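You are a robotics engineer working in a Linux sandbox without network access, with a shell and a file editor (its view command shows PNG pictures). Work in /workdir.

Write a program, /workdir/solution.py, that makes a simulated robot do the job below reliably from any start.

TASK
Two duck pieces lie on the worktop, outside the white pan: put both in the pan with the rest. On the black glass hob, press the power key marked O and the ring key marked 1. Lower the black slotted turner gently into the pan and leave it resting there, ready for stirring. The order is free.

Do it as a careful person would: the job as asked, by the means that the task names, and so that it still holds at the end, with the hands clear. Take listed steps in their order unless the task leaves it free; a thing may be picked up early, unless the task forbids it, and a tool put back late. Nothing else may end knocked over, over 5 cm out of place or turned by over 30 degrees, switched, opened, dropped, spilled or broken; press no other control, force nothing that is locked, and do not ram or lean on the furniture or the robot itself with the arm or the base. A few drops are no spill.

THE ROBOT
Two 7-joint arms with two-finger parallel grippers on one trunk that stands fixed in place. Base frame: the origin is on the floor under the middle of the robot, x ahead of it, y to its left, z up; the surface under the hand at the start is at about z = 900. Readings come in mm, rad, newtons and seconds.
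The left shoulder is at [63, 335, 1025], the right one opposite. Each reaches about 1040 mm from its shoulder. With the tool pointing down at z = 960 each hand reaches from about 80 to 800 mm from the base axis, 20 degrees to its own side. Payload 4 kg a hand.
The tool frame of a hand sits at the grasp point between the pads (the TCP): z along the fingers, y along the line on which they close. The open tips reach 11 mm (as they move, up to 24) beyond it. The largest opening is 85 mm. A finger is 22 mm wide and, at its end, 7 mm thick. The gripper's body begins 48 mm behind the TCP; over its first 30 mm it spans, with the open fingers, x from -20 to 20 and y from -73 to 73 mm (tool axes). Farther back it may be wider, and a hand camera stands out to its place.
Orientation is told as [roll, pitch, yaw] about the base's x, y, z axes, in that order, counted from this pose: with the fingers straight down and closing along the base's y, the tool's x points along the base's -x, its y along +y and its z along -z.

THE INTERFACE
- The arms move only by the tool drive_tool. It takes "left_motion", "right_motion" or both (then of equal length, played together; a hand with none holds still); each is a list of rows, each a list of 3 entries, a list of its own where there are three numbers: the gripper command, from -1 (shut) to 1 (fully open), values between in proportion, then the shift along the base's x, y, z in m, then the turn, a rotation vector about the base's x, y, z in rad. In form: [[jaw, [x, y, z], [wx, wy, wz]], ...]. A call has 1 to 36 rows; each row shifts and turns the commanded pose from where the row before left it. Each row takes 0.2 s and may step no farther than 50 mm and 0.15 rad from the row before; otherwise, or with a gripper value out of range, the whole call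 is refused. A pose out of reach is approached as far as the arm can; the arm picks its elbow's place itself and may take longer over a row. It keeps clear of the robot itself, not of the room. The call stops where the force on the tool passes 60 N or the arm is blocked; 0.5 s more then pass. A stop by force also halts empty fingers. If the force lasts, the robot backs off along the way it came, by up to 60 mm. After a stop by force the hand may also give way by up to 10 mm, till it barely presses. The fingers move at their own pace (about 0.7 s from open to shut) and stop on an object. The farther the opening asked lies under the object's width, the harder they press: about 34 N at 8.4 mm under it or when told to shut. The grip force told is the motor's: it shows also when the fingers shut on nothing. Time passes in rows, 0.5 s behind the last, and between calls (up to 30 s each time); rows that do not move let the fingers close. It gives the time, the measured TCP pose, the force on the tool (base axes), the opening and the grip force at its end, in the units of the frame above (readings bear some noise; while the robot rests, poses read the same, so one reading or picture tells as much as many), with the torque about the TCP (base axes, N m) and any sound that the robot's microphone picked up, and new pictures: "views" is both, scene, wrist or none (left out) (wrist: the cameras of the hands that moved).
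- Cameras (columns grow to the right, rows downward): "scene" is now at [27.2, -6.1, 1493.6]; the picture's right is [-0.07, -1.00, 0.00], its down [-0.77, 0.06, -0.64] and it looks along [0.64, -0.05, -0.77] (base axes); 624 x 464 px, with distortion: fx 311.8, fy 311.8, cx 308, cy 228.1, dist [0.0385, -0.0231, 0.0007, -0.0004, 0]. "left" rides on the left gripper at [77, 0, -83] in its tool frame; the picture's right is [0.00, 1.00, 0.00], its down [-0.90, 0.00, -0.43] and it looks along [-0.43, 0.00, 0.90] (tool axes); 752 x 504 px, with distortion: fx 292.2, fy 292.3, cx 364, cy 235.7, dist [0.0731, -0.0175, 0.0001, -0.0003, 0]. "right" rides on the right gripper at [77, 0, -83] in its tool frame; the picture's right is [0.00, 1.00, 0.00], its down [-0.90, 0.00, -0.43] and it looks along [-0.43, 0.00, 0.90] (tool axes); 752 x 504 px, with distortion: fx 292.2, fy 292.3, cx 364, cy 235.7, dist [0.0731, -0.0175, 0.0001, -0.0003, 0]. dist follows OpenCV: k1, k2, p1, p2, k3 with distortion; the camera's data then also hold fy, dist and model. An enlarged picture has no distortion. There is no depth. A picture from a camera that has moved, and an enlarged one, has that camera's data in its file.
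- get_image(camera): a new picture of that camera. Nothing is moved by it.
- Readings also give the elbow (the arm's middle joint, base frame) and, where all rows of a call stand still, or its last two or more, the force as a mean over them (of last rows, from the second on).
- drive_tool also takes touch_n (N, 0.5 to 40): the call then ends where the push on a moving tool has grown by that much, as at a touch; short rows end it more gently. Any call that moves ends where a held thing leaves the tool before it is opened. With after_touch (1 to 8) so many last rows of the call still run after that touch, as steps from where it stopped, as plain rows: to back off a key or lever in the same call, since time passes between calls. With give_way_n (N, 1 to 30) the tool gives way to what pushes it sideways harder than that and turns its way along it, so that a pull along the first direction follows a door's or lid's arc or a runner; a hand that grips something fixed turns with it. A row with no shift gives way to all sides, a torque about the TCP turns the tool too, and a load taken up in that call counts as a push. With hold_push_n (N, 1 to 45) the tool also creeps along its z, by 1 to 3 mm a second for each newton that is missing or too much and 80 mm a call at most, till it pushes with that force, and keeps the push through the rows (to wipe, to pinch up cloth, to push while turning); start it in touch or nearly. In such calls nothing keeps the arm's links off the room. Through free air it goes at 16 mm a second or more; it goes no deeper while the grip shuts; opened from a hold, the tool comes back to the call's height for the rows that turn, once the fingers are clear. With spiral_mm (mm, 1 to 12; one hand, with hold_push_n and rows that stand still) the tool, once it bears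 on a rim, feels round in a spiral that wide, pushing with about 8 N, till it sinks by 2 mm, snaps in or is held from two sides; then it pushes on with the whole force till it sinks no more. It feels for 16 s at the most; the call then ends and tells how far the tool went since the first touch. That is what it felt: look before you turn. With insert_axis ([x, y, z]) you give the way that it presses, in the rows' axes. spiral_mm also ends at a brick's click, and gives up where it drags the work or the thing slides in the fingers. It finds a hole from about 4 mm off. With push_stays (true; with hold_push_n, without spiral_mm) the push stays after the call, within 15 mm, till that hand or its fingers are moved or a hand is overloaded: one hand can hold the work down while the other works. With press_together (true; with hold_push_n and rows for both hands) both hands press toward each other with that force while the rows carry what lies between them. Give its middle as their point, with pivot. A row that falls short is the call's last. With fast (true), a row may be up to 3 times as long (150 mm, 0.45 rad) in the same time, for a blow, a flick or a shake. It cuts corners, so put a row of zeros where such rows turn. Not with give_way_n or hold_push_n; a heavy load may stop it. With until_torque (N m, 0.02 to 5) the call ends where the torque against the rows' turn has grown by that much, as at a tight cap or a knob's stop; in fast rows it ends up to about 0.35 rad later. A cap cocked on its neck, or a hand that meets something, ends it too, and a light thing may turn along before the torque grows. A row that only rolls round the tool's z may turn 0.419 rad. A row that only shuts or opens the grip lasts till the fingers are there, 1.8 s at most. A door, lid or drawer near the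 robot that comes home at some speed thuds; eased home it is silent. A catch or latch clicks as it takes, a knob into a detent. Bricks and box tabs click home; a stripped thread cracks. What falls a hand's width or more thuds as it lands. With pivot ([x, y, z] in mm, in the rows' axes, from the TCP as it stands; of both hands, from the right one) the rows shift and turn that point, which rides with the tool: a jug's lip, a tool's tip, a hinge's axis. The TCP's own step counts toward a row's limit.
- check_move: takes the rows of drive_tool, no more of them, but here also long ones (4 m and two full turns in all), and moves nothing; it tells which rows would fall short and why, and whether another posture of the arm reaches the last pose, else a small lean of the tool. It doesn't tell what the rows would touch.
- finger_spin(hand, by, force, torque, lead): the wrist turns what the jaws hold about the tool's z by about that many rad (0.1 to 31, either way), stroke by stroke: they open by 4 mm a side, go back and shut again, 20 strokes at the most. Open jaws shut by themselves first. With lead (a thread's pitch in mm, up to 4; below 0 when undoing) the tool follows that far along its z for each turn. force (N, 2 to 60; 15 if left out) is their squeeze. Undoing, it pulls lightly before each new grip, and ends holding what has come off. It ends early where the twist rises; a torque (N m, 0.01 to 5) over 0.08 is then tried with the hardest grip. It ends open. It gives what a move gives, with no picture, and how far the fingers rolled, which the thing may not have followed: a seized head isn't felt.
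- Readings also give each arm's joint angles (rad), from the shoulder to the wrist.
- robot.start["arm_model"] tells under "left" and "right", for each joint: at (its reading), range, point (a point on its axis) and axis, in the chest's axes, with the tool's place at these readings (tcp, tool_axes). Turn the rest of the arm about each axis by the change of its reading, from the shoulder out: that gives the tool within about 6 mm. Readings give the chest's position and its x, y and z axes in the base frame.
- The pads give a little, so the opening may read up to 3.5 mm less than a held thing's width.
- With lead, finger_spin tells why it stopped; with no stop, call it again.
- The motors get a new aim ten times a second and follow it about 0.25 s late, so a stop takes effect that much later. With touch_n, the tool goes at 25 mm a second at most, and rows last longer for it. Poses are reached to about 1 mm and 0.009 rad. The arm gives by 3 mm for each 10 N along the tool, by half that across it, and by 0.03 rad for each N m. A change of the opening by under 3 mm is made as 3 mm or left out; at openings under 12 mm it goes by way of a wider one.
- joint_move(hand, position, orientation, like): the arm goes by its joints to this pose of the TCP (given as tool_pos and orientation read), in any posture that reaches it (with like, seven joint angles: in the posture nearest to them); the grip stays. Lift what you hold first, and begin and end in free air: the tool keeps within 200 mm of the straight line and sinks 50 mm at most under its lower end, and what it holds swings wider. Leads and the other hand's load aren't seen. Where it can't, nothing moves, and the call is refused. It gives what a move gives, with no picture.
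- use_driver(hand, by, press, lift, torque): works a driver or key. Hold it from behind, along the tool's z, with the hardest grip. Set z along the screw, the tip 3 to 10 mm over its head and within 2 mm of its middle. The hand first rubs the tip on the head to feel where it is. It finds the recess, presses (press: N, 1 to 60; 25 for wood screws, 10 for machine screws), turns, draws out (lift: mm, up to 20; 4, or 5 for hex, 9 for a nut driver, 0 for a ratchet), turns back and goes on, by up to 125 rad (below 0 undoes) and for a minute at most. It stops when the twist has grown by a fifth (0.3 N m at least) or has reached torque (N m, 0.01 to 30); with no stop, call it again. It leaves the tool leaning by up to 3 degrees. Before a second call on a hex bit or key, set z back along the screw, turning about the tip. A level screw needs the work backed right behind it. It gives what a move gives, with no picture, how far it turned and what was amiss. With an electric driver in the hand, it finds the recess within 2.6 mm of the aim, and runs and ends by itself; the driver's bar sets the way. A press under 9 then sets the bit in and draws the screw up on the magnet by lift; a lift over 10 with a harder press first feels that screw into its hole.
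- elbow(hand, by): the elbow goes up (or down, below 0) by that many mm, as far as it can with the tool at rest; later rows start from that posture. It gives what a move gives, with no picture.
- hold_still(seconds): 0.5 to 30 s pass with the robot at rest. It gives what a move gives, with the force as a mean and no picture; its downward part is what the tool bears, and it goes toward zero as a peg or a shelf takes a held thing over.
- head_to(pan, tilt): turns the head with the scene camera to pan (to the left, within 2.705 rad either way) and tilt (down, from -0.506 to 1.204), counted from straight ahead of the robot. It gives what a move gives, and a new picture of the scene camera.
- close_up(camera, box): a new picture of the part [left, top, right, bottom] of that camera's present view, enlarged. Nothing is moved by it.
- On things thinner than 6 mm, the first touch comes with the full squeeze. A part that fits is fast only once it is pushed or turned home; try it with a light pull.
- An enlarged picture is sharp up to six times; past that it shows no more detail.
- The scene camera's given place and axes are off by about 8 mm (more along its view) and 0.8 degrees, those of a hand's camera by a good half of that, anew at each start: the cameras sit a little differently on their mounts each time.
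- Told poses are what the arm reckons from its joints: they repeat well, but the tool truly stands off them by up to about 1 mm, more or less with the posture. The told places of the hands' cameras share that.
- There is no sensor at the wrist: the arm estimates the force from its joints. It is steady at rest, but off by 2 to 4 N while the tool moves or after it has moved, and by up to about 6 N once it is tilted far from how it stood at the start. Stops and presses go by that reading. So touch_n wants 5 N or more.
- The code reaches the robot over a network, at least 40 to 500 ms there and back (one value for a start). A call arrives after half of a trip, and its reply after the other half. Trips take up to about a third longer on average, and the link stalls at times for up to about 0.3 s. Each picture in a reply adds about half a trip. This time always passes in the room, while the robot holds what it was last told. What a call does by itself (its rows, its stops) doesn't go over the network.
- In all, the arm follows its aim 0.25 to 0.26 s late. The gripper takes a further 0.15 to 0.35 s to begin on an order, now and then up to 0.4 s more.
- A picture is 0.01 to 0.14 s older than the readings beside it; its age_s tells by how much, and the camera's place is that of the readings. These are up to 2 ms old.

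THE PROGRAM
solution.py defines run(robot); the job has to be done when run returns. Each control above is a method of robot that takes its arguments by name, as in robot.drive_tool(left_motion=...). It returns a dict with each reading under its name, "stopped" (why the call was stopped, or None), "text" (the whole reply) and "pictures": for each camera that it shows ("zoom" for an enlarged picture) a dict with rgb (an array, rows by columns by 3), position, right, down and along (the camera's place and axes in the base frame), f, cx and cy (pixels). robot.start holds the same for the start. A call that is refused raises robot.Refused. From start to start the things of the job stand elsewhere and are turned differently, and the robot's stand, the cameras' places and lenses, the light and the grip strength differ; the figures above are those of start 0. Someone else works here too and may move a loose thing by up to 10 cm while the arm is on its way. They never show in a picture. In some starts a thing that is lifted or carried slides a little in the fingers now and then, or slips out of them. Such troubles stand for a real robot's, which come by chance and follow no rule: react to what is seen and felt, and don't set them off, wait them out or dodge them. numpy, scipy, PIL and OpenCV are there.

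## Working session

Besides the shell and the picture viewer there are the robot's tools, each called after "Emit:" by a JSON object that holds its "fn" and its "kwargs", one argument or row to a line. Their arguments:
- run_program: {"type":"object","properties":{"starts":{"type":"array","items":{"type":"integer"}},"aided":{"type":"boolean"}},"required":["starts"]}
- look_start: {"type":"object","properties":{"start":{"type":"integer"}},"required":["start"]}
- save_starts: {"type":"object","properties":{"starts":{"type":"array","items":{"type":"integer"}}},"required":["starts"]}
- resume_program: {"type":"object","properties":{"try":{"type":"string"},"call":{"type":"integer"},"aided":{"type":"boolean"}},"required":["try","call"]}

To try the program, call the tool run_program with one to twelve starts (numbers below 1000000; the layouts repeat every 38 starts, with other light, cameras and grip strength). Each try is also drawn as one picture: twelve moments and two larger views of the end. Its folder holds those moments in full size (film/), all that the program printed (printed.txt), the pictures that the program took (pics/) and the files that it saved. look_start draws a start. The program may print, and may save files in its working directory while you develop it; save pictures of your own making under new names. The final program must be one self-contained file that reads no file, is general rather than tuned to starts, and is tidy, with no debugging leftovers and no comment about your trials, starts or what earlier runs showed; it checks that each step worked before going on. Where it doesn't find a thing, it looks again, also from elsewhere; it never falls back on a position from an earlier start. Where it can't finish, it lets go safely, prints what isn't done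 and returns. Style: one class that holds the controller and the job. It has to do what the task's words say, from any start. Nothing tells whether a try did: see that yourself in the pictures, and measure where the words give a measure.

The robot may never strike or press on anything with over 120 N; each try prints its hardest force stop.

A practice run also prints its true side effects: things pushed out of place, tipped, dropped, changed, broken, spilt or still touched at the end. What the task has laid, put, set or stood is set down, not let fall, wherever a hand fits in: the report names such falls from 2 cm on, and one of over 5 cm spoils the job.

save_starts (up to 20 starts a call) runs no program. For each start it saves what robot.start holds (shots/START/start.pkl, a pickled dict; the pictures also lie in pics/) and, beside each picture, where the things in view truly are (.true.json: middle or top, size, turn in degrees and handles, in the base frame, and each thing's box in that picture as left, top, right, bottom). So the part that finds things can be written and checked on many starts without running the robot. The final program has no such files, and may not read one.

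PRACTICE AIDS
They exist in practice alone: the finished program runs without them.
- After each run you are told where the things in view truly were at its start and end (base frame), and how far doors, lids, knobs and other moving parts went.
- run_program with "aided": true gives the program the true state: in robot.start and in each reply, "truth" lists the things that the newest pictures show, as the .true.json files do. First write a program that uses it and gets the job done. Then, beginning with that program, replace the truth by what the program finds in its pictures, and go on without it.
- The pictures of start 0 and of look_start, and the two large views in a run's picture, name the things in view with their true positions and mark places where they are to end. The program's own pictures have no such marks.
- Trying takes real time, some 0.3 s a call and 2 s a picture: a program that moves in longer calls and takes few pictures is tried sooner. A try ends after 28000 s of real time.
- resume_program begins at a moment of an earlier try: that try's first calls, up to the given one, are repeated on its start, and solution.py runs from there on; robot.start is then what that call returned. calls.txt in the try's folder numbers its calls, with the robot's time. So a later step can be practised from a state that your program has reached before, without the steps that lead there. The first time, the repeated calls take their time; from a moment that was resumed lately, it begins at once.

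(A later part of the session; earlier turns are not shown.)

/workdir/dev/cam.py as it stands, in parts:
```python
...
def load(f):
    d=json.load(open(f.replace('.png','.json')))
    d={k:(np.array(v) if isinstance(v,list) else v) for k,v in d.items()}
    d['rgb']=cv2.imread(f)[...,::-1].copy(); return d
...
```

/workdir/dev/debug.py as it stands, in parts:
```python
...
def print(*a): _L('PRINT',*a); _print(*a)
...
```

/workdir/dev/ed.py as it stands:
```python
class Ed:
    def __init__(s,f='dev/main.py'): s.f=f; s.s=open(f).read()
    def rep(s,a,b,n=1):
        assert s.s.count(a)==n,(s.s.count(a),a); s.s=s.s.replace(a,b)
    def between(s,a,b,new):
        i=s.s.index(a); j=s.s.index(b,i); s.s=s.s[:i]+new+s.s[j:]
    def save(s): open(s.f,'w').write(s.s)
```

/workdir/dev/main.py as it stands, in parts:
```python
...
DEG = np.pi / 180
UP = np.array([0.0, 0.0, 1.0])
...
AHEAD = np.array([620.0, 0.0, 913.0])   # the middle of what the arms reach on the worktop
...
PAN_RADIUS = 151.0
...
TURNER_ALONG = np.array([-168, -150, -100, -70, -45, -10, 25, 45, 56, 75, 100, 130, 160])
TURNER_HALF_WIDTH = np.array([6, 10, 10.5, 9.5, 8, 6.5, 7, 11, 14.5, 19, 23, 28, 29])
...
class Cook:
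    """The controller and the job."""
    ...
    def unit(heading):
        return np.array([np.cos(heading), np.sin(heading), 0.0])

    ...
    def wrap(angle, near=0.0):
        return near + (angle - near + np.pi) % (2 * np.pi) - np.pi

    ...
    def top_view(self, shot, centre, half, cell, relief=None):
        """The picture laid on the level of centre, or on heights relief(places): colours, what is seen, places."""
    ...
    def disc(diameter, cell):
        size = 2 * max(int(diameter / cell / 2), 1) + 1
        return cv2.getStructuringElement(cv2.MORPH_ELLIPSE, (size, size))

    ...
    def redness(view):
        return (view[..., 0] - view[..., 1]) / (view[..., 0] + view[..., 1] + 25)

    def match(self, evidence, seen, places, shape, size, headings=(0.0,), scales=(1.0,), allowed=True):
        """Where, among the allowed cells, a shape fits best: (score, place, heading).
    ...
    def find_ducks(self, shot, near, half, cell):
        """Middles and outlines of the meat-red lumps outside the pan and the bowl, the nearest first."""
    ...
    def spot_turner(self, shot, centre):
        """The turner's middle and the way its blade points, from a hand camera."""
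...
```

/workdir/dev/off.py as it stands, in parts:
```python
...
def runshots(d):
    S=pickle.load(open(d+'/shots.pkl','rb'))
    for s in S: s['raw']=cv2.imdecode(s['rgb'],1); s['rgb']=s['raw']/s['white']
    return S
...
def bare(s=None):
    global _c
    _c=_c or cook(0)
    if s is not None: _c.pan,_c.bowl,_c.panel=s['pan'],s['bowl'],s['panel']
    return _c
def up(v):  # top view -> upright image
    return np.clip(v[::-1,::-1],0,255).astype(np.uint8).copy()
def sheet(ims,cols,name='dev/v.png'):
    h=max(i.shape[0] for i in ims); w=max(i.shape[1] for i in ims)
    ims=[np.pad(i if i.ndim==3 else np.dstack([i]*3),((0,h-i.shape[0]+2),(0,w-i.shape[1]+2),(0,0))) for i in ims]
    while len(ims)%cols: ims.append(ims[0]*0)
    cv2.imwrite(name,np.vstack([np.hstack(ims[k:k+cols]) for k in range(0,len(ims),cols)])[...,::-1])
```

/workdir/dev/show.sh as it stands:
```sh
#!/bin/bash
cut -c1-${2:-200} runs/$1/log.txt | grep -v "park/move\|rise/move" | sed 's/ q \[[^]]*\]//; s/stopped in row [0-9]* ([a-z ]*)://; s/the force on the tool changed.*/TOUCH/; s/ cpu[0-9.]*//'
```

```bash
cd /workdir; cp dev/main.py dev/main_v3.py; cat > dev/e1.py <<'E'
from ed import Ed
e=Ed()
e.rep('''        shape(along, across) gives the cells where evidence should be 1 and those where it should
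        be 0. The score is the difference of their means; unseen cells don't count.
''','''        shape(along, across) gives the cells where evidence should be 1, and one or more sets where it
        should be 0. The score is the least difference of their means; unseen cells don't count.
''')
e.rep('''            on, off = shape(x * cos + y * sin, y * cos - x * sin)
            kernel = (on / on.sum() - off / off.sum()).astype(np.float32)
            fit = cv2.filter2D(evidence, -1, kernel, borderType=cv2.BORDER_CONSTANT)
            share = cv2.filter2D(seen, -1, np.abs(kernel) / 2, borderType=cv2.BORDER_CONSTANT)
''','''            on, *offs = shape(x * cos + y * sin, y * cos - x * sin)
            kernels = np.array([on / on.sum() - off / off.sum() for off in offs], np.float32)
            fit = np.min([cv2.filter2D(evidence, -1, kernel, borderType=cv2.BORDER_CONSTANT) for kernel in kernels], 0)
            share = cv2.filter2D(seen, -1, np.abs(kernels).mean(axis=0) / 2, borderType=cv2.BORDER_CONSTANT)
''')
e.rep('''            return (out < 0) / (width + 10), (out > cell / 2) & (out < 12 + cell)
''','''            round_it = (out > cell / 2) & (out < 12 + cell)
            return (out < 0) / (width + 10), round_it & (across > 0), round_it & (across < 0)
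''')
e.rep("""The turner's outline, dark on a lighter ground, with its middle within this far of near.""","""The turner's outline, with lighter ground on both sides and its middle within this far of near.""")
e.save()
E
python3 dev/e1.py
cat > dev/t14.py <<'E'
from off import *
from multiprocessing import Pool
def variant(c,shot,near,within,cell,headings,op,excl=None):
    view, seen, places = c.top_view(shot, near, (within + 185, within + 185), cell)
    allowed = np.linalg.norm((places - near)[..., :2], axis=2) < within
    if excl is not None: allowed&=np.linalg.norm((places-excl)[...,:2],axis=2)>200
    grey = view.max(axis=2) * seen
    g2=cv2.morphologyEx(grey, cv2.MORPH_OPEN, c.disc(op, cell)) if op else grey
    ground = cv2.morphologyEx(g2, cv2.MORPH_CLOSE, c.disc(90, cell))
    dark = np.clip((0.75 - (grey + 12) / (ground + 12)) / 0.4, 0, 1)
    def outline(along, across):
        width = np.interp(along, TURNER_ALONG, TURNER_HALF_WIDTH)
        out = np.maximum(np.abs(across) - width, np.abs(along + 3) - 163)
        r=(out > cell / 2) & (out < 12 + cell)
        return (out < 0) / (width + 10), r&(across>0), r&(across<0)
    return c.match(dark, seen, places, outline, 185, headings, allowed=allowed)
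jobs=[]
for d in sorted(glob.glob('runs/01[1-6]_start*')):
    try: S=pickle.load(open(d+'/shots.pkl','rb'))
    except Exception: continue
    n=0
    for s in S:
        if 'locate_turner' in s['caller'] and n<(6 if '57' in d else 3):
            t=[t for t in (s['truth'] or []) if t['name']=='slotted turner']
            if t: jobs.append((d,s,np.array(t[0]['centre']))); n+=1
def work(j):
    d,s,t=j; s['rgb']=cv2.imdecode(s['rgb'],1)/s['white']; c=bare(s); out=f"{d[5:]:12s} {s['id']:2d} {s['camera']:5s} z{t[2]:.0f}"
    for op in (0,22):
        a=variant(c,s,AHEAD,400,3,np.arange(0,360,4)*DEG,op); b=variant(c,s,AHEAD,400,3,np.arange(0,360,4)*DEG,op,t)
        out+=f" | {a[0]:.2f} d{np.linalg.norm((a[1]-t)[:2]):4.0f} false {b[0]:.2f} {b[1][:2].round()}"
    return out
if __name__=='__main__':
    cv2.setNumThreads(1)
    with Pool(2) as p:
        for o in p.imap(work,jobs): print(o)
E
time python3 dev/t14.py
```

```text
012_start10  14 scene z916 | 0.75 d  25 false 0.36 [ 782. -243.] | 0.75 d  25 false 0.35 [ 830. -264.]
012_start10  17 scene z916 | 0.84 d   2 false 0.36 [ 782. -243.] | 0.84 d   2 false 0.35 [ 833. -264.]
012_start29  20 scene z916 | 0.79 d  13 false 0.38 [902. 240.] | 0.79 d  13 false 0.37 [899. 240.]
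012_start3   14 scene z916 | 0.68 d   8 false 0.43 [ 521. -261.] | 0.69 d   8 false 0.39 [ 524. -264.]
012_start3   17 scene z916 | 0.79 d   9 false 0.44 [ 521. -258.] | 0.79 d   9 false 0.38 [ 524. -264.]
012_start3   20 scene z920 | 0.46 d  22 false 0.43 [ 521. -258.] | 0.40 d 249 false 0.40 [ 524. -267.]
012_start30  14 scene z916 | 0.85 d  14 false 0.40 [ 581. -252.] | 0.85 d  14 false 0.34 [ 587. -258.]
012_start30  17 scene z916 | 0.80 d  13 false 0.41 [ 581. -252.] | 0.81 d  13 false 0.35 [ 584. -258.]
012_start34  14 scene z916 | 0.73 d  22 false 0.42 [ 512. -246.] | 0.74 d  22 false 0.36 [ 515. -249.]
012_start34  17 scene z916 | 0.77 d  19 false 0.42 [ 512. -246.] | 0.77 d  19 false 0.36 [ 515. -249.]
012_start7   14 scene z916 | 0.83 d  19 false 0.37 [ 518. -312.] | 0.82 d  19 false 0.36 [ 524. -315.]
012_start7   17 scene z916 | 0.79 d  10 false 0.38 [ 518. -312.] | 0.79 d  10 false 0.36 [ 524. -315.]
016_start3   14 scene z916 | 0.68 d  14 false 0.42 [ 521. -261.] | 0.68 d  14 false 0.38 [ 524. -264.]
016_start42  15 scene z916 | 0.74 d  13 false 0.40 [ 497. -243.] | 0.74 d  13 false 0.39 [ 503. -249.]
016_start42  18 scene z916 | 0.77 d  21 false 0.39 [ 497. -246.] | 0.77 d  21 false 0.39 [ 503. -252.]
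016_start42  21 scene z916 | 0.84 d   9 false 0.39 [ 497. -246.] | 0.84 d   9 false 0.39 [ 503. -249.]
016_start45  14 scene z916 | 0.87 d   8 false 0.43 [ 521. -297.] | 0.87 d   8 false 0.36 [ 524. -303.]
016_start45  17 scene z916 | 0.78 d   2 false 0.41 [ 521. -297.] | 0.78 d   2 false 0.34 [803. -57.]
016_start50  14 scene z916 | 0.81 d  15 false 0.39 [ 524. -306.] | 0.81 d  15 false 0.37 [ 530. -315.]
016_start57  14 scene z916 | 0.85 d   7 false 0.38 [ 515. -201.] | 0.86 d   7 false 0.34 [ 755. -276.]
016_start57  19 scene z955 | 0.40 d  47 false 0.37 [ 515. -204.] | 0.54 d  47 false 0.33 [ 527. -210.]
016_start57  20 scene z955 | 0.40 d 239 false 0.40 [ 515. -204.] | 0.53 d  54 false 0.35 [ 794. -360.]
016_start57  21 scene z955 | 0.37 d 241 false 0.37 [ 512. -201.] | 0.52 d  46 false 0.31 [ 527. -204.]
016_start66  17 scene z916 | 0.74 d  17 false 0.38 [ 509. -312.] | 0.74 d  17 false 0.43 [ 512. -312.]
016_start67  14 scene z916 | 0.80 d   8 false 0.40 [701. 387.] | 0.80 d   8 false 0.39 [884. 222.]
016_start68  14 scene z916 | 0.84 d  20 false 0.42 [ 557. -234.] | 0.84 d  20 false 0.34 [ 560. -234.]
016_start68  17 scene z916 | 0.77 d  14 false 0.42 [ 557. -231.] | 0.77 d  14 false 0.36 [ 560. -234.]
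016_start68  20 scene z916 | 0.77 d  16 false 0.42 [ 557. -231.] | 0.78 d  16 false 0.35 [ 560. -237.]
016_start72  14 scene z916 | 0.81 d  31 false 0.40 [ 488. -264.] | 0.83 d  31 false 0.37 [ 491. -261.]
016_start74  14 scene z916 | 0.72 d  15 false 0.39 [ 521. -297.] | 0.71 d  15 false 0.37 [ 755. -366.]
016_start74  17 scene z916 | 0.80 d   5 false 0.39 [ 521. -297.] | 0.80 d   5 false 0.37 [809. -60.]
real	1m47.848s
user	3m28.825s
sys	0m0.320s
```

```bash
cd /workdir; python3 - <<'E'
s=open('dev/t14.py').read()
s=s.replace("g2=cv2.morphologyEx(grey, cv2.MORPH_OPEN, c.disc(op, cell)) if op else grey","g2=grey")
s=s.replace("    dark = np.clip","    ground=np.maximum(ground,op*np.percentile(grey[seen],80))\n    dark = np.clip")
s=s.replace("for op in (0,22)","for op in (0.35,0.6)")
open('dev/t14.py','w').write(s)
E
time python3 dev/t14.py
```

```text
012_start10  14 scene z916 | 0.75 d  25 false 0.36 [ 782. -243.] | 0.75 d  25 false 0.34 [ 782. -246.]
012_start10  17 scene z916 | 0.84 d   2 false 0.36 [ 782. -243.] | 0.84 d   2 false 0.34 [ 782. -246.]
012_start29  20 scene z916 | 0.79 d  13 false 0.38 [902. 240.] | 0.79 d  13 false 0.40 [899. 240.]
012_start3   14 scene z916 | 0.68 d   8 false 0.35 [869. 204.] | 0.68 d   8 false 0.33 [875. 207.]
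012_start3   17 scene z916 | 0.79 d   9 false 0.32 [854.  81.] | 0.79 d   9 false 0.32 [854.  81.]
012_start3   20 scene z920 | 0.39 d 298 false 0.39 [ 761. -333.] | 0.33 d  17 false 0.33 [ 761. -333.]
012_start30  14 scene z916 | 0.85 d  14 false 0.33 [827. 201.] | 0.85 d  14 false 0.33 [827. 201.]
012_start30  17 scene z916 | 0.80 d  13 false 0.30 [551. 297.] | 0.80 d  13 false 0.30 [551. 297.]
012_start34  14 scene z916 | 0.73 d  22 false 0.36 [ 737. -276.] | 0.73 d  22 false 0.33 [ 737. -273.]
012_start34  17 scene z916 | 0.77 d  19 false 0.36 [ 737. -276.] | 0.77 d  19 false 0.33 [ 737. -273.]
012_start7   14 scene z916 | 0.83 d  19 false 0.33 [803. 153.] | 0.83 d  19 false 0.33 [803. 153.]
012_start7   17 scene z916 | 0.79 d  10 false 0.32 [ 749. -348.] | 0.79 d  10 false 0.30 [ 638. -132.]
016_start3   14 scene z916 | 0.68 d  14 false 0.33 [866. 201.] | 0.68 d  14 false 0.33 [875. 207.]
016_start42  15 scene z916 | 0.74 d  13 false 0.37 [674. 378.] | 0.74 d  13 false 0.38 [860. 141.]
016_start42  18 scene z916 | 0.77 d  21 false 0.34 [ 722. -303.] | 0.77 d  21 false 0.32 [ 725. -318.]
016_start42  21 scene z916 | 0.84 d   9 false 0.37 [674. 378.] | 0.84 d   9 false 0.37 [674. 378.]
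016_start45  14 scene z916 | 0.87 d   8 false 0.33 [ 752. -339.] | 0.87 d   8 false 0.32 [692. 348.]
016_start45  17 scene z916 | 0.78 d   2 false 0.33 [ 752. -339.] | 0.78 d   2 false 0.31 [692. 348.]
016_start50  14 scene z916 | 0.81 d  15 false 0.34 [ 758. -348.] | 0.81 d  15 false 0.33 [809. 156.]
016_start57  14 scene z916 | 0.85 d   7 false 0.37 [ 746. -237.] | 0.85 d   7 false 0.37 [ 746. -237.]
016_start57  19 scene z955 | 0.35 d  50 false 0.29 [971. -24.] | 0.35 d  50 false 0.28 [965. -27.]
016_start57  20 scene z955 | 0.33 d 119 false 0.28 [965. -33.] | 0.32 d 119 false 0.27 [965. -33.]
016_start57  21 scene z955 | 0.34 d 126 false 0.28 [968. -21.] | 0.34 d 101 false 0.28 [ 872. -285.]
016_start66  17 scene z916 | 0.74 d  17 false 0.32 [ 743. -372.] | 0.74 d  17 false 0.32 [488. 129.]
016_start67  14 scene z916 | 0.80 d   8 false 0.40 [701. 387.] | 0.80 d   8 false 0.40 [701. 387.]
016_start68  14 scene z916 | 0.84 d  20 false 0.33 [ 797. -294.] | 0.84 d  20 false 0.33 [707. 390.]
016_start68  17 scene z916 | 0.77 d  14 false 0.34 [ 782. -258.] | 0.77 d  14 false 0.32 [ 785. -264.]
016_start68  20 scene z916 | 0.77 d  16 false 0.33 [ 794. -288.] | 0.77 d  16 false 0.32 [707. 390.]
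016_start72  14 scene z916 | 0.81 d  31 false 0.35 [677. 375.] | 0.81 d  31 false 0.35 [677. 375.]
016_start74  14 scene z916 | 0.72 d  15 false 0.37 [722. 357.] | 0.72 d  15 false 0.37 [722. 357.]
016_start74  17 scene z916 | 0.80 d   5 false 0.37 [722. 357.] | 0.80 d   5 false 0.37 [722. 357.]
real	1m27.165s
user	2m48.759s
sys	0m0.316s
```

```bash
cd /workdir; cat > dev/t15.py <<'E'
from off import *
from multiprocessing import Pool
def variant(c,shot,near,within,cell,headings,mode):
    view, seen, places = c.top_view(shot, near, (within + 185, within + 185), cell)
    allowed = np.linalg.norm((places - near)[..., :2], axis=2) < within
    if mode: seen&=np.linalg.norm((places - near)[..., :2], axis=2) < PAN_RADIUS-12
    grey = view.max(axis=2) * seen
    ground = cv2.morphologyEx(grey, cv2.MORPH_CLOSE, c.disc(90, cell))
    ground=np.maximum(ground,0.5*np.percentile(grey[seen],80))
    dark = np.clip((0.75 - (grey + 12) / (ground + 12)) / 0.4, 0, 1)
    if mode==2: dark = np.clip((0.4 - (grey + 12) / (ground + 12)) / 0.2, 0, 1)
    if mode==3: dark = np.clip((0.3 - grey / np.percentile(grey[seen],80)) / 0.2, 0, 1)
    def outline(along, across):
        width = np.interp(along, TURNER_ALONG, TURNER_HALF_WIDTH)
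        out = np.maximum(np.abs(across) - width, np.abs(along + 3) - 163)
        r=(out > cell / 2) & (out < 12 + cell)
        return (out < 0) / (width + 10), r&(across>0), r&(across<0)
    return c.match(dark, seen, places, outline, 185, headings, allowed=allowed)
jobs=[]
for d in sorted(glob.glob('runs/01[0-6]_start*')):
    try: S=pickle.load(open(d+'/shots.pkl','rb'))
    except Exception: continue
    P=[s for s in S if 'turner_rests' in s['caller']][:1]; N=[s for s in S if 'look_over_pan' in s['caller']][-2:-1]
    for s in P+(N if '016' in d else []):
        t=[t for t in (s['truth'] or []) if t['name']=='slotted turner']
        jobs.append((d,s,np.array(t[0]['centre']) if t else np.zeros(3)))
def work(j):
    d,s,t=j; s['rgb']=cv2.imdecode(s['rgb'],1)/s['white']; c=bare(s); out=f"{d[5:]:12s} {s['id']:2d} {s['caller'][:12]} z{t[2]:.0f}"
    for op in (1,2,3):
        a=variant(c,s,c.pan-15*UP,130,2,np.arange(0,360,3)*DEG,op)
        out+=f" | {a[0]:.2f} d{np.linalg.norm((a[1]-t)[:2]):4.0f} {a[2]/DEG:3.0f}"
    return out
if __name__=='__main__':
    cv2.setNumThreads(1)
    with Pool(2) as p:
        for o in p.imap(work,jobs): print(o)
E
time python3 dev/t15.py
```

```text
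012_start10  21 turner_rests z954 | 0.48 d   5  15 | 0.70 d   4  15 | 0.73 d   4  15
012_start29  24 turner_rests z955 | 0.44 d   3  12 | 0.68 d  10  12 | 0.72 d  10  12
012_start30  21 turner_rests z955 | 0.51 d   7  12 | 0.72 d   7  12 | 0.75 d   7  12
012_start34  21 turner_rests z955 | 0.48 d   6  15 | 0.67 d   2  15 | 0.71 d   2  15
012_start7   21 turner_rests z955 | 0.53 d  10   9 | 0.72 d  12   9 | 0.72 d  12   9
016_start3   18 turner_rests z955 | 0.47 d   4  15 | 0.66 d   3  15 | 0.70 d   4  15
016_start3   12 look_over_pa z916 | 0.23 d 319 138 | 0.11 d 473 276 | 0.09 d 466 273
016_start42  25 turner_rests z955 | 0.54 d   7  15 | 0.70 d   7  15 | 0.72 d   7  15
016_start42   7 look_over_pa z916 | 0.20 d 280 138 | 0.08 d 288 294 | 0.07 d 298  90
016_start45  21 turner_rests z955 | 0.57 d   7   9 | 0.73 d   5   9 | 0.73 d   5   9
016_start45  12 look_over_pa z916 | 0.18 d 336 141 | 0.08 d 327 129 | 0.07 d 303 126
016_start50  18 turner_rests z956 | 0.56 d   4   9 | 0.67 d  12   9 | 0.66 d  12   9
016_start50  12 look_over_pa z916 | 0.15 d 326 141 | 0.08 d 478 261 | 0.06 d 447 237
016_start57  18 turner_rests z955 | 0.38 d   7  18 | 0.64 d   8  18 | 0.70 d   8  18
016_start57  12 look_over_pa z916 | 0.21 d 228  66 | 0.15 d 449 288 | 0.09 d 427 294
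016_start66  21 turner_rests z954 | 0.54 d   8   9 | 0.69 d  10   9 | 0.70 d  10   9
016_start66  15 look_over_pa z916 | 0.15 d 310 141 | 0.09 d 466 267 | 0.07 d 465 270
016_start67  18 turner_rests z955 | 0.50 d   5  12 | 0.68 d   9  12 | 0.70 d   9  12
016_start67  12 look_over_pa z916 | 0.18 d 326 138 | 0.11 d 473 276 | 0.07 d 447 273
016_start68  24 turner_rests z955 | 0.41 d   6  15 | 0.64 d   6  15 | 0.68 d   9  12
016_start68  12 look_over_pa z916 | 0.18 d 370 135 | 0.11 d 344 294 | 0.08 d 365  90
016_start72  18 turner_rests z954 | 0.52 d   1  15 | 0.74 d   1  15 | 0.75 d   1  15
016_start72  12 look_over_pa z916 | 0.19 d 313 138 | 0.09 d 466 267 | 0.07 d 412 240
016_start74  21 turner_rests z954 | 0.44 d   8   9 | 0.72 d  10   9 | 0.75 d  10   9
016_start74  12 look_over_pa z916 | 0.17 d 211 111 | 0.11 d 366 255 | 0.08 d 163  93
real	1m12.911s
user	2m21.259s
sys	0m0.546s
```

```bash
cd /workdir; cat > dev/e2.py <<'E'
from ed import Ed
e=Ed()
e.between("    def find_turner(self, shot, near, within","    def find_ducks(",'''    def match_turner(self, dark, seen, places, near, within, headings):
        """The turner's outline, with lighter ground on both sides and its middle within this far of near."""
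        cell = places[1, 0, 0] - places[0, 0, 0]

        def outline(along, across):
            width = np.interp(along, TURNER_ALONG, TURNER_HALF_WIDTH)
            out = np.maximum(np.abs(across) - width, np.abs(along + 3) - 163)
            round_it = (out > cell / 2) & (out < 12 + cell)
            return (out < 0) / (width + 10), round_it & (across > 0), round_it & (across < 0)

        allowed = np.linalg.norm((places - near)[..., :2], axis=2) < within
        return self.match(dark, seen, places, outline, 185, headings, allowed=allowed)

    def find_turner(self, shot, near, within, cell, headings, relief=None):
        """On the worktop it is much darker than the ground nearby, also in shade."""
        view, seen, places = self.top_view(shot, near, (within + 185, within + 185), cell, relief)
        grey = view.max(axis=2) * seen
        ground = np.maximum(cv2.morphologyEx(grey, cv2.MORPH_CLOSE, self.disc(90, cell)), 0.4 * grey.max())
        dark = np.clip((0.75 - (grey + 12) / (ground + 12)) / 0.4, 0, 1)
        return self.match_turner(dark, seen, places, near, within, headings)

    def find_turner_in_pan(self, shot):
        """Inside the rim it is the only black thing."""
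        view, seen, places = self.top_view(shot, self.pan - 15 * UP, (315, 315), 2)
        seen &= np.linalg.norm((places - self.pan)[..., :2], axis=2) < PAN_RADIUS - 12
        grey = view.max(axis=2)
        dark = np.clip((0.3 - grey / np.percentile(grey[seen], 80)) / 0.2, 0, 1)
        return self.match_turner(dark, seen, places, self.pan, 130, np.arange(0, 360, 3) * DEG)

''')
e.rep("score, centre, heading = self.find_turner(shot, self.pan - 15 * UP, 130, 2, np.arange(0, 360, 3) * DEG)","score, centre, heading = self.find_turner_in_pan(shot)")
e.save()
E
python3 dev/e2.py
cat > dev/t16.py <<'E'
from off import *
from multiprocessing import Pool
jobs=[]
for d in sorted(glob.glob('runs/01[2-6]_start*')):
    try: S=pickle.load(open(d+'/shots.pkl','rb'))
    except Exception: continue
    for s in [s for s in S if 'pick_turner' in s['caller']][:8]:
        t=[t for t in (s['truth'] or []) if t['name']=='slotted turner']
        if t: jobs.append((d,s,np.array(t[0]['centre']),t[0]['yaw']))
def work(j):
    d,s,t,yaw=j; s['rgb']=cv2.imdecode(s['rgb'],1)/s['white']; c=bare(s); out=f"{d[5:]:12s} {s['id']:2d} {s['caller'][:12]} z{t[2]:.0f} {t[:2]} {yaw:.0f}"
    if t[2]>940: t=np.array([560,-200,913.])
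    sc=[]; f=Cook.find_turner
    def g(*a): r=f(c,*a); sc.append(round(r[0],2)); g.r=r; return r
    c.find_turner=g
    try: c.spot_turner(s,t+[8,-8,0])
    except Trouble: pass
    e=g.r[1]-t; u=c.unit(yaw*DEG)
    return out+f" {sc} along {e@u:.0f} across {e@c.unit((yaw+90)*DEG):.0f} yaw {c.wrap(g.r[2]-yaw*DEG)/DEG:.1f}"
if __name__=='__main__':
    cv2.setNumThreads(1)
    with Pool(2) as p:
        for o in p.imap(work,jobs): print(o)
E
time python3 dev/t16.py
```

```text
012_start10  15 pick_turner/ z916 [804. 157.] -175 [0.8, 0.79, 0.81] along -7 across -7 yaw 0.5
012_start10  16 put_turner_i z916 [804. 157.] -175 [0.59, 0.61, 0.58] along -11 across -7 yaw 0.0
012_start10  18 pick_turner/ z916 [403. 137.] 63 [0.81, 0.85, 0.83] along 1 across 3 yaw 0.0
012_start10  19 put_turner_i z916 [403. 137.] 63 [0.75, 0.81, 0.79] along 2 across 2 yaw 0.0
012_start29  21 pick_turner/ z916 [687. 186.] 5 [0.75, 0.78, 0.77] along -7 across -0 yaw 0.5
012_start29  22 put_turner_i z916 [687. 186.] 5 [0.73, 0.8, 0.79] along -5 across 1 yaw -0.5
012_start3   15 pick_turner/ z916 [658. 167.] -2 [0.65, 0.69, 0.68] along 2 across -1 yaw -0.5
012_start3   16 put_turner_i z916 [658. 167.] -2 [0.6, 0.68, 0.65] along 8 across 1 yaw 0.0
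012_start3   18 pick_turner/ z916 [633.  69.] -5 [0.65, 0.68, 0.65] along 3 across 0 yaw -0.5
012_start3   19 put_turner_i z916 [633.  69.] -5 [0.61, 0.67, 0.64] along 4 across 1 yaw -0.5
012_start3   21 pick_turner/ z920 [655. -55.] 85 [0.31, 0.35, 0.34] along 3 across -8 yaw 1.5
012_start3   23 pick_turner/ z920 [655. -55.] 85 [0.31, 0.35, 0.33] along 1 across -8 yaw 2.0
012_start3   25 pick_turner/ z920 [655. -55.] 85 [0.31, 0.32, 0.32] along 8 across 14 yaw -6.5
012_start3   27 pick_turner/ z920 [655. -55.] 85 [0.31, 0.33, 0.32] along 8 across 14 yaw -6.5
012_start30  15 pick_turner/ z916 [627. 189.] -177 [0.79, 0.83, 0.82] along -6 across 5 yaw -0.5
012_start30  16 put_turner_i z916 [627. 189.] -177 [0.63, 0.65, 0.65] along 3 across 5 yaw -1.0
012_start30  18 pick_turner/ z916 [433. 126.] 61 [0.82, 0.84, 0.83] along -3 across 2 yaw 0.0
012_start30  19 put_turner_i z916 [433. 126.] 61 [0.79, 0.84, 0.82] along -6 across 2 yaw 0.0
012_start34  15 pick_turner/ z916 [706. 175.] -3 [0.77, 0.77, 0.79] along 4 across 5 yaw -1.0
012_start34  16 put_turner_i z916 [706. 175.] -3 [0.73, 0.79, 0.78] along 4 across 0 yaw -1.0
012_start34  18 pick_turner/ z916 [696. 181.] 26 [0.67, 0.76, 0.74] along 7 across 1 yaw 0.0
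012_start34  19 put_turner_i z916 [696. 181.] 26 [0.7, 0.78, 0.77] along 8 across -1 yaw -0.5
012_start7   15 pick_turner/ z916 [592. 131.] -173 [0.82, 0.85, 0.83] along -12 across 1 yaw 0.0
012_start7   16 put_turner_i z916 [592. 131.] -173 [0.64, 0.64, 0.63] along -9 across -1 yaw 0.0
012_start7   18 pick_turner/ z916 [379. 138.] 60 [0.82, 0.85, 0.84] along -1 across -2 yaw 1.0
012_start7   19 put_turner_i z916 [379. 138.] 60 [0.78, 0.82, 0.8] along -5 across -2 yaw 1.0
016_start3   15 pick_turner/ z916 [658. 167.] -2 [0.65, 0.68, 0.68] along 3 across -1 yaw -0.5
016_start3   16 put_turner_i z916 [658. 167.] -2 [0.6, 0.66, 0.63] along 8 across 1 yaw 0.0
016_start42  16 pick_turner/ z916 [660. 140.] -178 [0.78, 0.87, 0.86] along -2 across -1 yaw 0.5
016_start42  17 put_turner_i z916 [660. 140.] -178 [0.7, 0.74, 0.72] along -6 across -1 yaw 0.5
016_start42  19 pick_turner/ z916 [647. 193.] -174 [0.76, 0.86, 0.83] along 2 across -1 yaw 0.5
016_start42  20 put_turner_i z916 [647. 193.] -174 [0.56, 0.59, 0.58] along -5 across -0 yaw 0.5
016_start42  22 pick_turner/ z916 [352. 133.] 63 [0.84, 0.83, 0.82] along 0 across -5 yaw 0.5
016_start42  23 put_turner_i z916 [352. 133.] 63 [0.77, 0.77, 0.75] along -4 across -6 yaw 1.0
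016_start45  15 pick_turner/ z916 [592. 131.] -173 [0.79, 0.86, 0.84] along -3 across -1 yaw 0.0
016_start45  16 put_turner_i z916 [592. 131.] -173 [0.64, 0.63, 0.62] along 1 across -0 yaw -0.5
016_start45  18 pick_turner/ z916 [373. 128.] 61 [0.78, 0.82, 0.82] along 4 across 5 yaw 0.5
016_start45  19 put_turner_i z916 [373. 128.] 61 [0.73, 0.79, 0.78] along -0 across 4 yaw 0.5
016_start50  15 pick_turner/ z916 [572. 113.] 7 [0.74, 0.78, 0.8] along -3 across 1 yaw -1.5
016_start50  16 put_turner_i z916 [572. 113.] 7 [0.7, 0.78, 0.77] along -5 across 3 yaw -1.0
016_start57  15 pick_turner/ z916 [606. 166.] 4 [0.85, 0.84, 0.83] along -1 across -3 yaw -0.5
016_start57  16 put_turner_i z916 [606. 166.] 4 [0.81, 0.81, 0.82] along -9 across -3 yaw 0.0
016_start66  18 pick_turner/ z916 [688. 123.] -2 [0.68, 0.77, 0.78] along -4 across -1 yaw 0.0
016_start66  19 put_turner_i z916 [688. 123.] -2 [0.69, 0.76, 0.76] along -8 across 3 yaw -0.5
016_start67  15 pick_turner/ z916 [687. 186.] 5 [0.67, 0.75, 0.73] along -4 across 1 yaw 1.0
016_start67  16 put_turner_i z916 [687. 186.] 5 [0.63, 0.69, 0.66] along -1 across 5 yaw 1.0
016_start68  15 pick_turner/ z916 [627. 189.] -177 [0.77, 0.82, 0.79] along -1 across 0 yaw 0.0
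016_start68  16 put_turner_i z916 [627. 189.] -177 [0.55, 0.57, 0.55] along -6 across 0 yaw 0.0
016_start68  18 pick_turner/ z916 [418. 132.] 58 [0.82, 0.87, 0.86] along -0 across 1 yaw 0.5
016_start68  19 put_turner_i z916 [418. 132.] 58 [0.79, 0.85, 0.83] along -3 across -0 yaw 0.5
016_start68  21 pick_turner/ z916 [406.  60.] 59 [0.84, 0.86, 0.85] along -0 across -1 yaw 0.0
016_start68  22 put_turner_i z916 [406.  60.] 59 [0.8, 0.85, 0.83] along -1 across -1 yaw 0.5
016_start68  26 pick_turner/ z955 [ 787. -168.] 13 [0.23, 0.22, 0.22] along 145 across -24 yaw -177.0
016_start68  27 put_turner_i z955 [ 787. -168.] 13 [0.25, 0.23, 0.23] along 53 across 6 yaw 88.0
016_start72  15 pick_turner/ z916 [706. 175.] -3 [0.71, 0.79, 0.78] along 3 across 4 yaw 0.0
016_start72  16 put_turner_i z916 [706. 175.] -3 [0.69, 0.75, 0.73] along 6 across 1 yaw 0.0
016_start74  15 pick_turner/ z916 [746.  40.] 177 [0.77, 0.82, 0.81] along -15 across -2 yaw 0.5
016_start74  16 put_turner_i z916 [746.  40.] 177 [0.63, 0.65, 0.65] along -4 across -4 yaw 0.0
016_start74  18 pick_turner/ z916 [372. 133.] 62 [0.77, 0.83, 0.82] along -1 across 5 yaw 0.5
016_start74  19 put_turner_i z916 [372. 133.] 62 [0.74, 0.82, 0.8] along -3 across 4 yaw 1.0
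real	0m31.679s
user	1m1.874s
sys	0m0.729s
```

```bash
cd /workdir; dev/show.sh 016_start42 170 | grep -v "close_lightly" | sed -n 1,125p
```

```text
1 6s rt5 l joint_move [450.3, 560.3, 1160.2] 
      TRUE duck pi 36.0 [274.0, 45.0, 914.0] -11.0 0 [900.0, 929.0]
      TRUE duck pi 31.0 [373.0, -157.0, 912.0] 119.0 0 [900.0, 925.0]
      TRUE slotted 336.0 [660.0, 140.0, 916.0] -178.0 0 [900.0, 932.0]
2 12s rt10 r joint_move [450.0, -560.9, 1159.5] 
   find_pan (shot0) -> (0.27 [740,-147,963] 0.00)
   find_panel (shot0) -> (0.70 [510,-168,906] 0.00)
   find_bowl (shot0) -> (0.46 [590,333,1000] 0.00)
5 16s rt16 l look_down/move 9 [544.9, 332.1, 1129.7] F [-1.9, 0.1, -0.8] w 85.1 g 0.1  
   find_bowl (shot1) -> (0.66 [610,350,1000] 0.00)
7 20s rt19 l joint_move [450.0, 560.2, 1160.3] 
8 23s rt22 r look_down/move 15 [706.1, -155.2, 1088.7] F [-1.4, -0.3, 1.5] w 85.1 g 0.1  
   find_pan (shot2) -> (0.42 [784,-162,963] 0.00)
   map_pan () -> 0
11 29s rt28 r joint_move [450.6, -560.5, 1160.1] 
   find_ducks (shot3) -> (([360,-154,914] ~) ([268,43,914] ~))
13 32s rt32 r look_down/move 13 [336.9, -165.6, 1060.3] F [0.3, -0.5, 0.8] w 85.1 g 0.1  
   find_ducks (shot4) -> (([373,-162,914] ~))
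   plan_duck_grip (right shot4) -> ([373,-162,924] R(4,-0,0) 28.23)
15 34s rt34 r pick_duck/move 6 [373.5, -162.8, 1009.2] F [0.3, -0.2, 1.4] w 57.9 g 0.0  
   find_ducks (shot5) -> (([373,-162,914] ~))
17 36s rt36 r reach_down/move 5 [373.1, -161.3, 959.4] F [-0.4, 1.4, 2.0] w 58.2 g 0.0  
18 41s rt40 r reach_down/lower 22 [373.5, -160.6, 924.2] F [0.0, 0.5, 1.7] w 57.9 g 0.1  
      TRUE duck pi 31.0 [373.0, -158.0, 912.0] 119.0 0 [900.0, 925.0]
      TRUE duck pi 31.0 [373.0, -159.0, 912.0] 119.0 0 [900.0, 925.0]
      TRUE duck pi 31.0 [373.0, -158.0, 912.0] 119.0 0 [900.0, 925.0]
      TRUE duck pi 31.0 [373.0, -159.0, 998.0] 119.0 0 [986.0, 1011.0]
27 56s rt60 r look_down/move 12 [749.9, -169.8, 1088.3] F [-0.8, 0.3, 1.4] w 30.7 g 7.0  
      TRUE duck pi 31.0 [755.0, -166.0, 1077.0] 126.0 30 [1055.0, 1100.0]
      TRUE duck pi 31.0 [755.0, -166.0, 1077.0] 126.0 30 [1054.0, 1100.0]
   find_pan (shot6) -> (0.43 [786,-164,963] 0.00)
   plan_duck_spot (right) -> ([762,-191,939] R(-2,15,0))
29 59s rt64 r place_duck/move 6 [761.1, -191.9, 1009.5] F [-0.6, 0.3, 1.3] w 30.7 g 5.8  
      TRUE duck pi 31.0 [764.0, -190.0, 998.0] 113.0 15 [979.0, 1016.0]
30 60s rt67 r place_duck/move 5 [762.1, -190.8, 973.6] F [-0.3, 0.1, 1.4] w 30.7 g 6.1  
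      TRUE duck pi 31.0 [766.0, -189.0, 962.0] 113.0 15 [943.0, 980.0]
31 65s rt188 r place_duck/lower 22 [762.3, -190.6, 949.7] F [-0.5, -0.2, 1.8] w 30.7 g 6.1  the for
      TRUE duck pi 31.0 [766.0, -189.0, 938.0] 113.0 15 [920.0, 956.0]
32 66s rt215 r place_duck/lower 7 [761.8, -190.5, 949.6] F [-0.2, 0.7, 2.1] w 30.7 g 6.2  the force 
      TRUE duck pi 31.0 [765.0, -189.0, 938.0] 113.0 15 [919.0, 956.0]
33 68s rt250 r release/set_opening 1 [761.9, -190.6, 948.5] F [-1.1, -0.3, 1.8] w 41.3 g 0.0  
      TRUE duck pi 31.0 [766.0, -186.0, 927.0] 119.0 36 [906.0, 949.0]
      TRUE duck pi 31.0 [766.0, -185.0, 927.0] 119.0 36 [906.0, 949.0]
35 71s rt310 r look_down/move 5 [752.5, -171.3, 1088.6] F [0.3, 0.4, 0.0] w 85.1 g 0.0  
   find_pan (shot7) -> (0.42 [786,-164,963] 0.00)
   map_pan () -> 2098
38 77s rt320 r joint_move [449.7, -560.7, 1160.4] 
   find_ducks (shot8) -> (([268,43,914] ~))
40 81s rt326 r look_down/move 18 [256.0, 22.0, 1059.9] F [0.1, 0.4, 0.3] w 85.1 g 0.1  
   find_ducks (shot9) -> ()
43 87s rt334 r joint_move [449.4, -560.1, 1160.3] 
   find_ducks (shot10) -> (([268,43,914] ~))
   find_ducks (shot11) -> (([270,45,914] ~))
   find_ducks (shot12) -> (([266,42,914] ~))
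49 94s rt347 l look_down/move 12 [619.1, 200.1, 1199.4] F [-1.7, 0.0, -1.2] w 85.1 g 0.1  
51 96s rt352 l joint_move [449.7, 560.3, 1159.8] 
   find_ducks (shot13) -> ()
52 100s rt355 r look_down/move 12 [619.2, -199.8, 1199.8] F [-0.9, 0.7, 0.1] w 85.1 g 0.0  
54 102s rt359 r joint_move [449.3, -560.2, 1160.3] 
   find_ducks (shot14) -> ()
   find_turner (shot15) -> (0.75 [647,132,913] 3.14)
   plan_turner_grip () -> (left ([688,132,927] R(-0,15,0)) 48.00 False)
57 109s rt369 l look_down/move 14 [647.4, 132.4, 1125.1] F [-0.8, -0.9, -0.6] w 85.1 g 0.1  
   find_turner (shot16) -> (0.80 [653,141,913] 3.21)
   find_turner (shot16) -> (0.87 [659,141,915] 3.18)
   find_turner (shot16) -> (0.86 [660,141,915] 3.19)
   plan_turner_grip () -> (left ([701,143,927] R(2,15,0)) 48.00 False)
59 113s rt375 l pick_turner/move 6 [701.5, 142.5, 1040.8] F [0.0, 0.8, 0.2] w 85.1 g 0.1  
   find_turner (shot17) -> (0.71 [666,141,913] 3.21)
   find_turner (shot17) -> (0.73 [662,141,914] 3.18)
   find_turner (shot17) -> (0.73 [665,141,915] 3.19)
61 115s rt380 l pick_turner/move 3 [705.5, 142.7, 1024.5] F [-0.6, 0.0, 1.5] w 48.3 g 0.1  
62 117s rt382 l reach_down/move 6 [705.4, 143.1, 961.3] F [-2.5, 0.5, -0.3] w 48.3 g 0.0  
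      TRUE slotted 336.0 [647.0, 193.0, 916.0] -174.0 0 [900.0, 932.0]
63 122s rt388 l reach_down/lower 22 [705.3, 142.7, 928.9] F [0.5, -0.2, 1.2] w 48.3 g 0.0  
64 123s rt390 l reach_down/lower 2 [705.1, 142.4, 926.7] F [-0.8, -0.2, 0.7] w 48.3 g 0.1  
65 124s rt392 l pick_turner/set_opening 1 [705.1, 142.6, 926.5] F [-2.1, 0.2, 0.4] w 0.0 g 17.4  
PRINT Turner: the fingers shut at 0 mm
66 125s rt393 l release/set_opening 1 [705.2, 142.5, 926.6] F [-2.2, 0.2, 0.3] w 17.9 g 0.1  
69 132s rt402 l joint_move [449.8, 560.0, 1160.1] 
   find_turner (shot18) -> (0.77 [632,183,913] 3.21)
   plan_turner_grip () -> (left ([674,162,927] R(4,15,0)) 84.00 False)
71 138s rt411 l look_down/move 13 [632.4, 184.5, 1125.7] F [-1.3, -0.3, -0.2] w 84.8 g 0.0  
   find_turner (shot19) -> (0.79 [638,192,913] 3.28)
   find_turner (shot19) -> (0.87 [646,194,916] 3.25)
   find_turner (shot19) -> (0.85 [647,194,915] 3.25)
   plan_turner_grip () -> (left ([743,204,927] R(6,15,0)) 48.00 False)
73 141s rt418 l pick_turner/move 6 [742.2, 202.8, 1040.3] F [-1.3, -1.0, -1.1] w 85.1 g 0.0  
   find_turner (shot20) -> (0.56 [647,191,913] 3.28)
   find_turner (shot20) -> (0.60 [653,195,915] 3.25)
   find_turner (shot20) -> (0.59 [652,195,914] 3.25)
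75 144s rt423 l pick_turner/move 3 [747.5, 204.7, 1025.4] F [-2.0, 0.6, 0.9] w 48.0 g 0.1  
76 146s rt425 l reach_down/move 6 [747.8, 204.8, 960.5] F [-1.0, -0.7, 0.9] w 48.0 g 0.0  
77 150s rt431 l reach_down/lower 21 [747.9, 205.0, 927.2] F [-1.5, -0.2, 1.7] w 48.0 g 0.0  
78 151s rt433 l reach_down/lower 1 [747.9, 205.1, 927.4] F [-1.5, -0.2, 1.9] w 48.0 g 0.1  
79 154s rt436 l pick_turner/set_opening 1 [747.9, 205.2, 926.3] F [-2.0, 0.6, 1.3] w 24.3 g 26.7  
80 156s rt439 l lift_turner/move 10 [748.2, 205.6, 1039.4] F [-0.4, 0.4, -1.5] w 24.3 g 26.7  
      TRUE slotted 336.0 [647.0, 194.0, 1029.0] -174.0 0 [1013.0, 1045.0]
81 161s rt445 l set_down/move 21 [300.8, 47.4, 1039.5] F [0.4, -0.1, -0.7] w 24.3 g 26.6  
      TRUE slotted 336.0 [351.0, 135.0, 1028.0] 60.0 1 [1010.0, 1046.0]
82 163s rt449 l set_down/move 8 [303.2, 47.1, 951.7] F [-0.8, 0.7, 2.3] w 24.3 g 27.3  
      TRUE duck pi 36.0 [274.0, 45.0, 914.0] -11.0 0 [899.0, 928.0]
      TRUE slotted 336.0 [353.0, 135.0, 940.0] 60.0 1 [923.0, 958.0]
83 164s rt451 l set_down/lower 17 [302.7, 47.5, 951.9] F [-0.9, 0.3, 2.9] w 24.3 g 27.1  the force on
      TRUE duck pi 36.0 [274.0, 45.0, 914.0] -11.0 0 [900.0, 929.0]
      TRUE slotted 336.0 [352.0, 135.0, 941.0] 60.0 1 [923.0, 958.0]
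84 166s rt453 l set_down/lower 17 [302.8, 46.9, 951.9] F [-0.3, 0.0, 1.1] w 24.3 g 27.0  the force on
      TRUE duck pi 36.0 [273.0, 45.0, 914.0] -11.0 0 [900.0, 929.0]
85 167s rt454 l release/set_opening 1 [302.7, 47.0, 951.9] F [-0.7, -0.2, 0.5] w 44.2 g 0.1  
      TRUE duck pi 36.0 [271.0, 46.0, 914.0] -9.0 0 [900.0, 929.0]
      TRUE slotted 336.0 [352.0, 133.0, 916.0] 63.0 0 [900.0, 932.0]
88 175s rt465 l joint_move [450.1, 560.7, 1160.2] 
   find_turner (shot21) -> (0.86 [344,129,913] 1.12)
   plan_turner_grip () -> (right ([320,80,927] R(64,35,0)) 48.00 True)
90 181s rt474 r look_down/move 20 [343.7, 129.9, 1125.7] F [0.0, -0.6, 1.0] w 85.1 g 0.1  
   find_turner (shot22) -> (0.85 [359,138,913] 1.12)
   find_turner (shot22) -> (0.85 [357,132,915] 1.10)
   find_turner (shot22) -> (0.83 [356,130,915] 1.11)
   plan_turner_grip () -> (right ([332,81,927] R(63,35,0)) 48.00 True)
92 184s rt480 r pick_turner/move 5 [331.6, 80.3, 1039.6] F [-0.9, 1.0, 1.3] w 85.1 g 0.0  
   find_turner (shot23) -> (0.78 [359,136,913] 1.12)
   find_turner (shot23) -> (0.78 [355,128,916] 1.10)
   find_turner (shot23) -> (0.76 [355,126,915] 1.11)
94 186s rt485 r pick_turner/move 3 [330.4, 78.2, 1025.6] F [-0.8, 0.5, 2.3] w 48.3 g 0.0  
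95 188s rt488 r reach_down/move 6 [330.9, 77.1, 961.3] F [-0.8, -0.4, 2.1] w 48.3 g 0.0  
```

```bash
cd /workdir; cat > dev/t13.py <<'E'
from off import *
S=runshots('runs/016_start42'); s=S[9]; c=bare(s)
v,seen,pl=c.top_view(s,np.array([268,43,913.5]),(160,160),1)
v2=v.copy(); v2[~seen]*=0.5
red=c.redness(cv2.GaussianBlur(v,(0,0),0.7))
sheet([s['raw'],np.hstack([up(v2),up(np.dstack([red*600]*3))])],2)
view=cv2.GaussianBlur(v,(0,0),0.7); surplus=view[...,0]-view[...,1]
flesh = (surplus > 20) & (red < 0.5) & (view[..., 1] - view[..., 2] < 0.4 * surplus)
meat = ((red > 0.09) & (surplus > 14) & seen).astype(np.uint8)
meat = cv2.morphologyEx(meat, cv2.MORPH_CLOSE, c.disc(7, 1)); meat = cv2.morphologyEx(meat, cv2.MORPH_OPEN, c.disc(7, 1))
L,n=ndimage.label(meat)
for k in range(1,n+1):
    l=L==k; print(l.sum(),pl[l].mean(0).round(),np.median(surplus[l]),flesh[l].mean(),np.median(view[l],axis=0))
print(s['white'])
E
python3 dev/t13.py
```

```text
289 [272.  44. 914.] 64.81848 0.7750865051903114 [215.58737 141.47012 137.5759 ]
[1.0445969  0.97255576 0.9828474 ]
```

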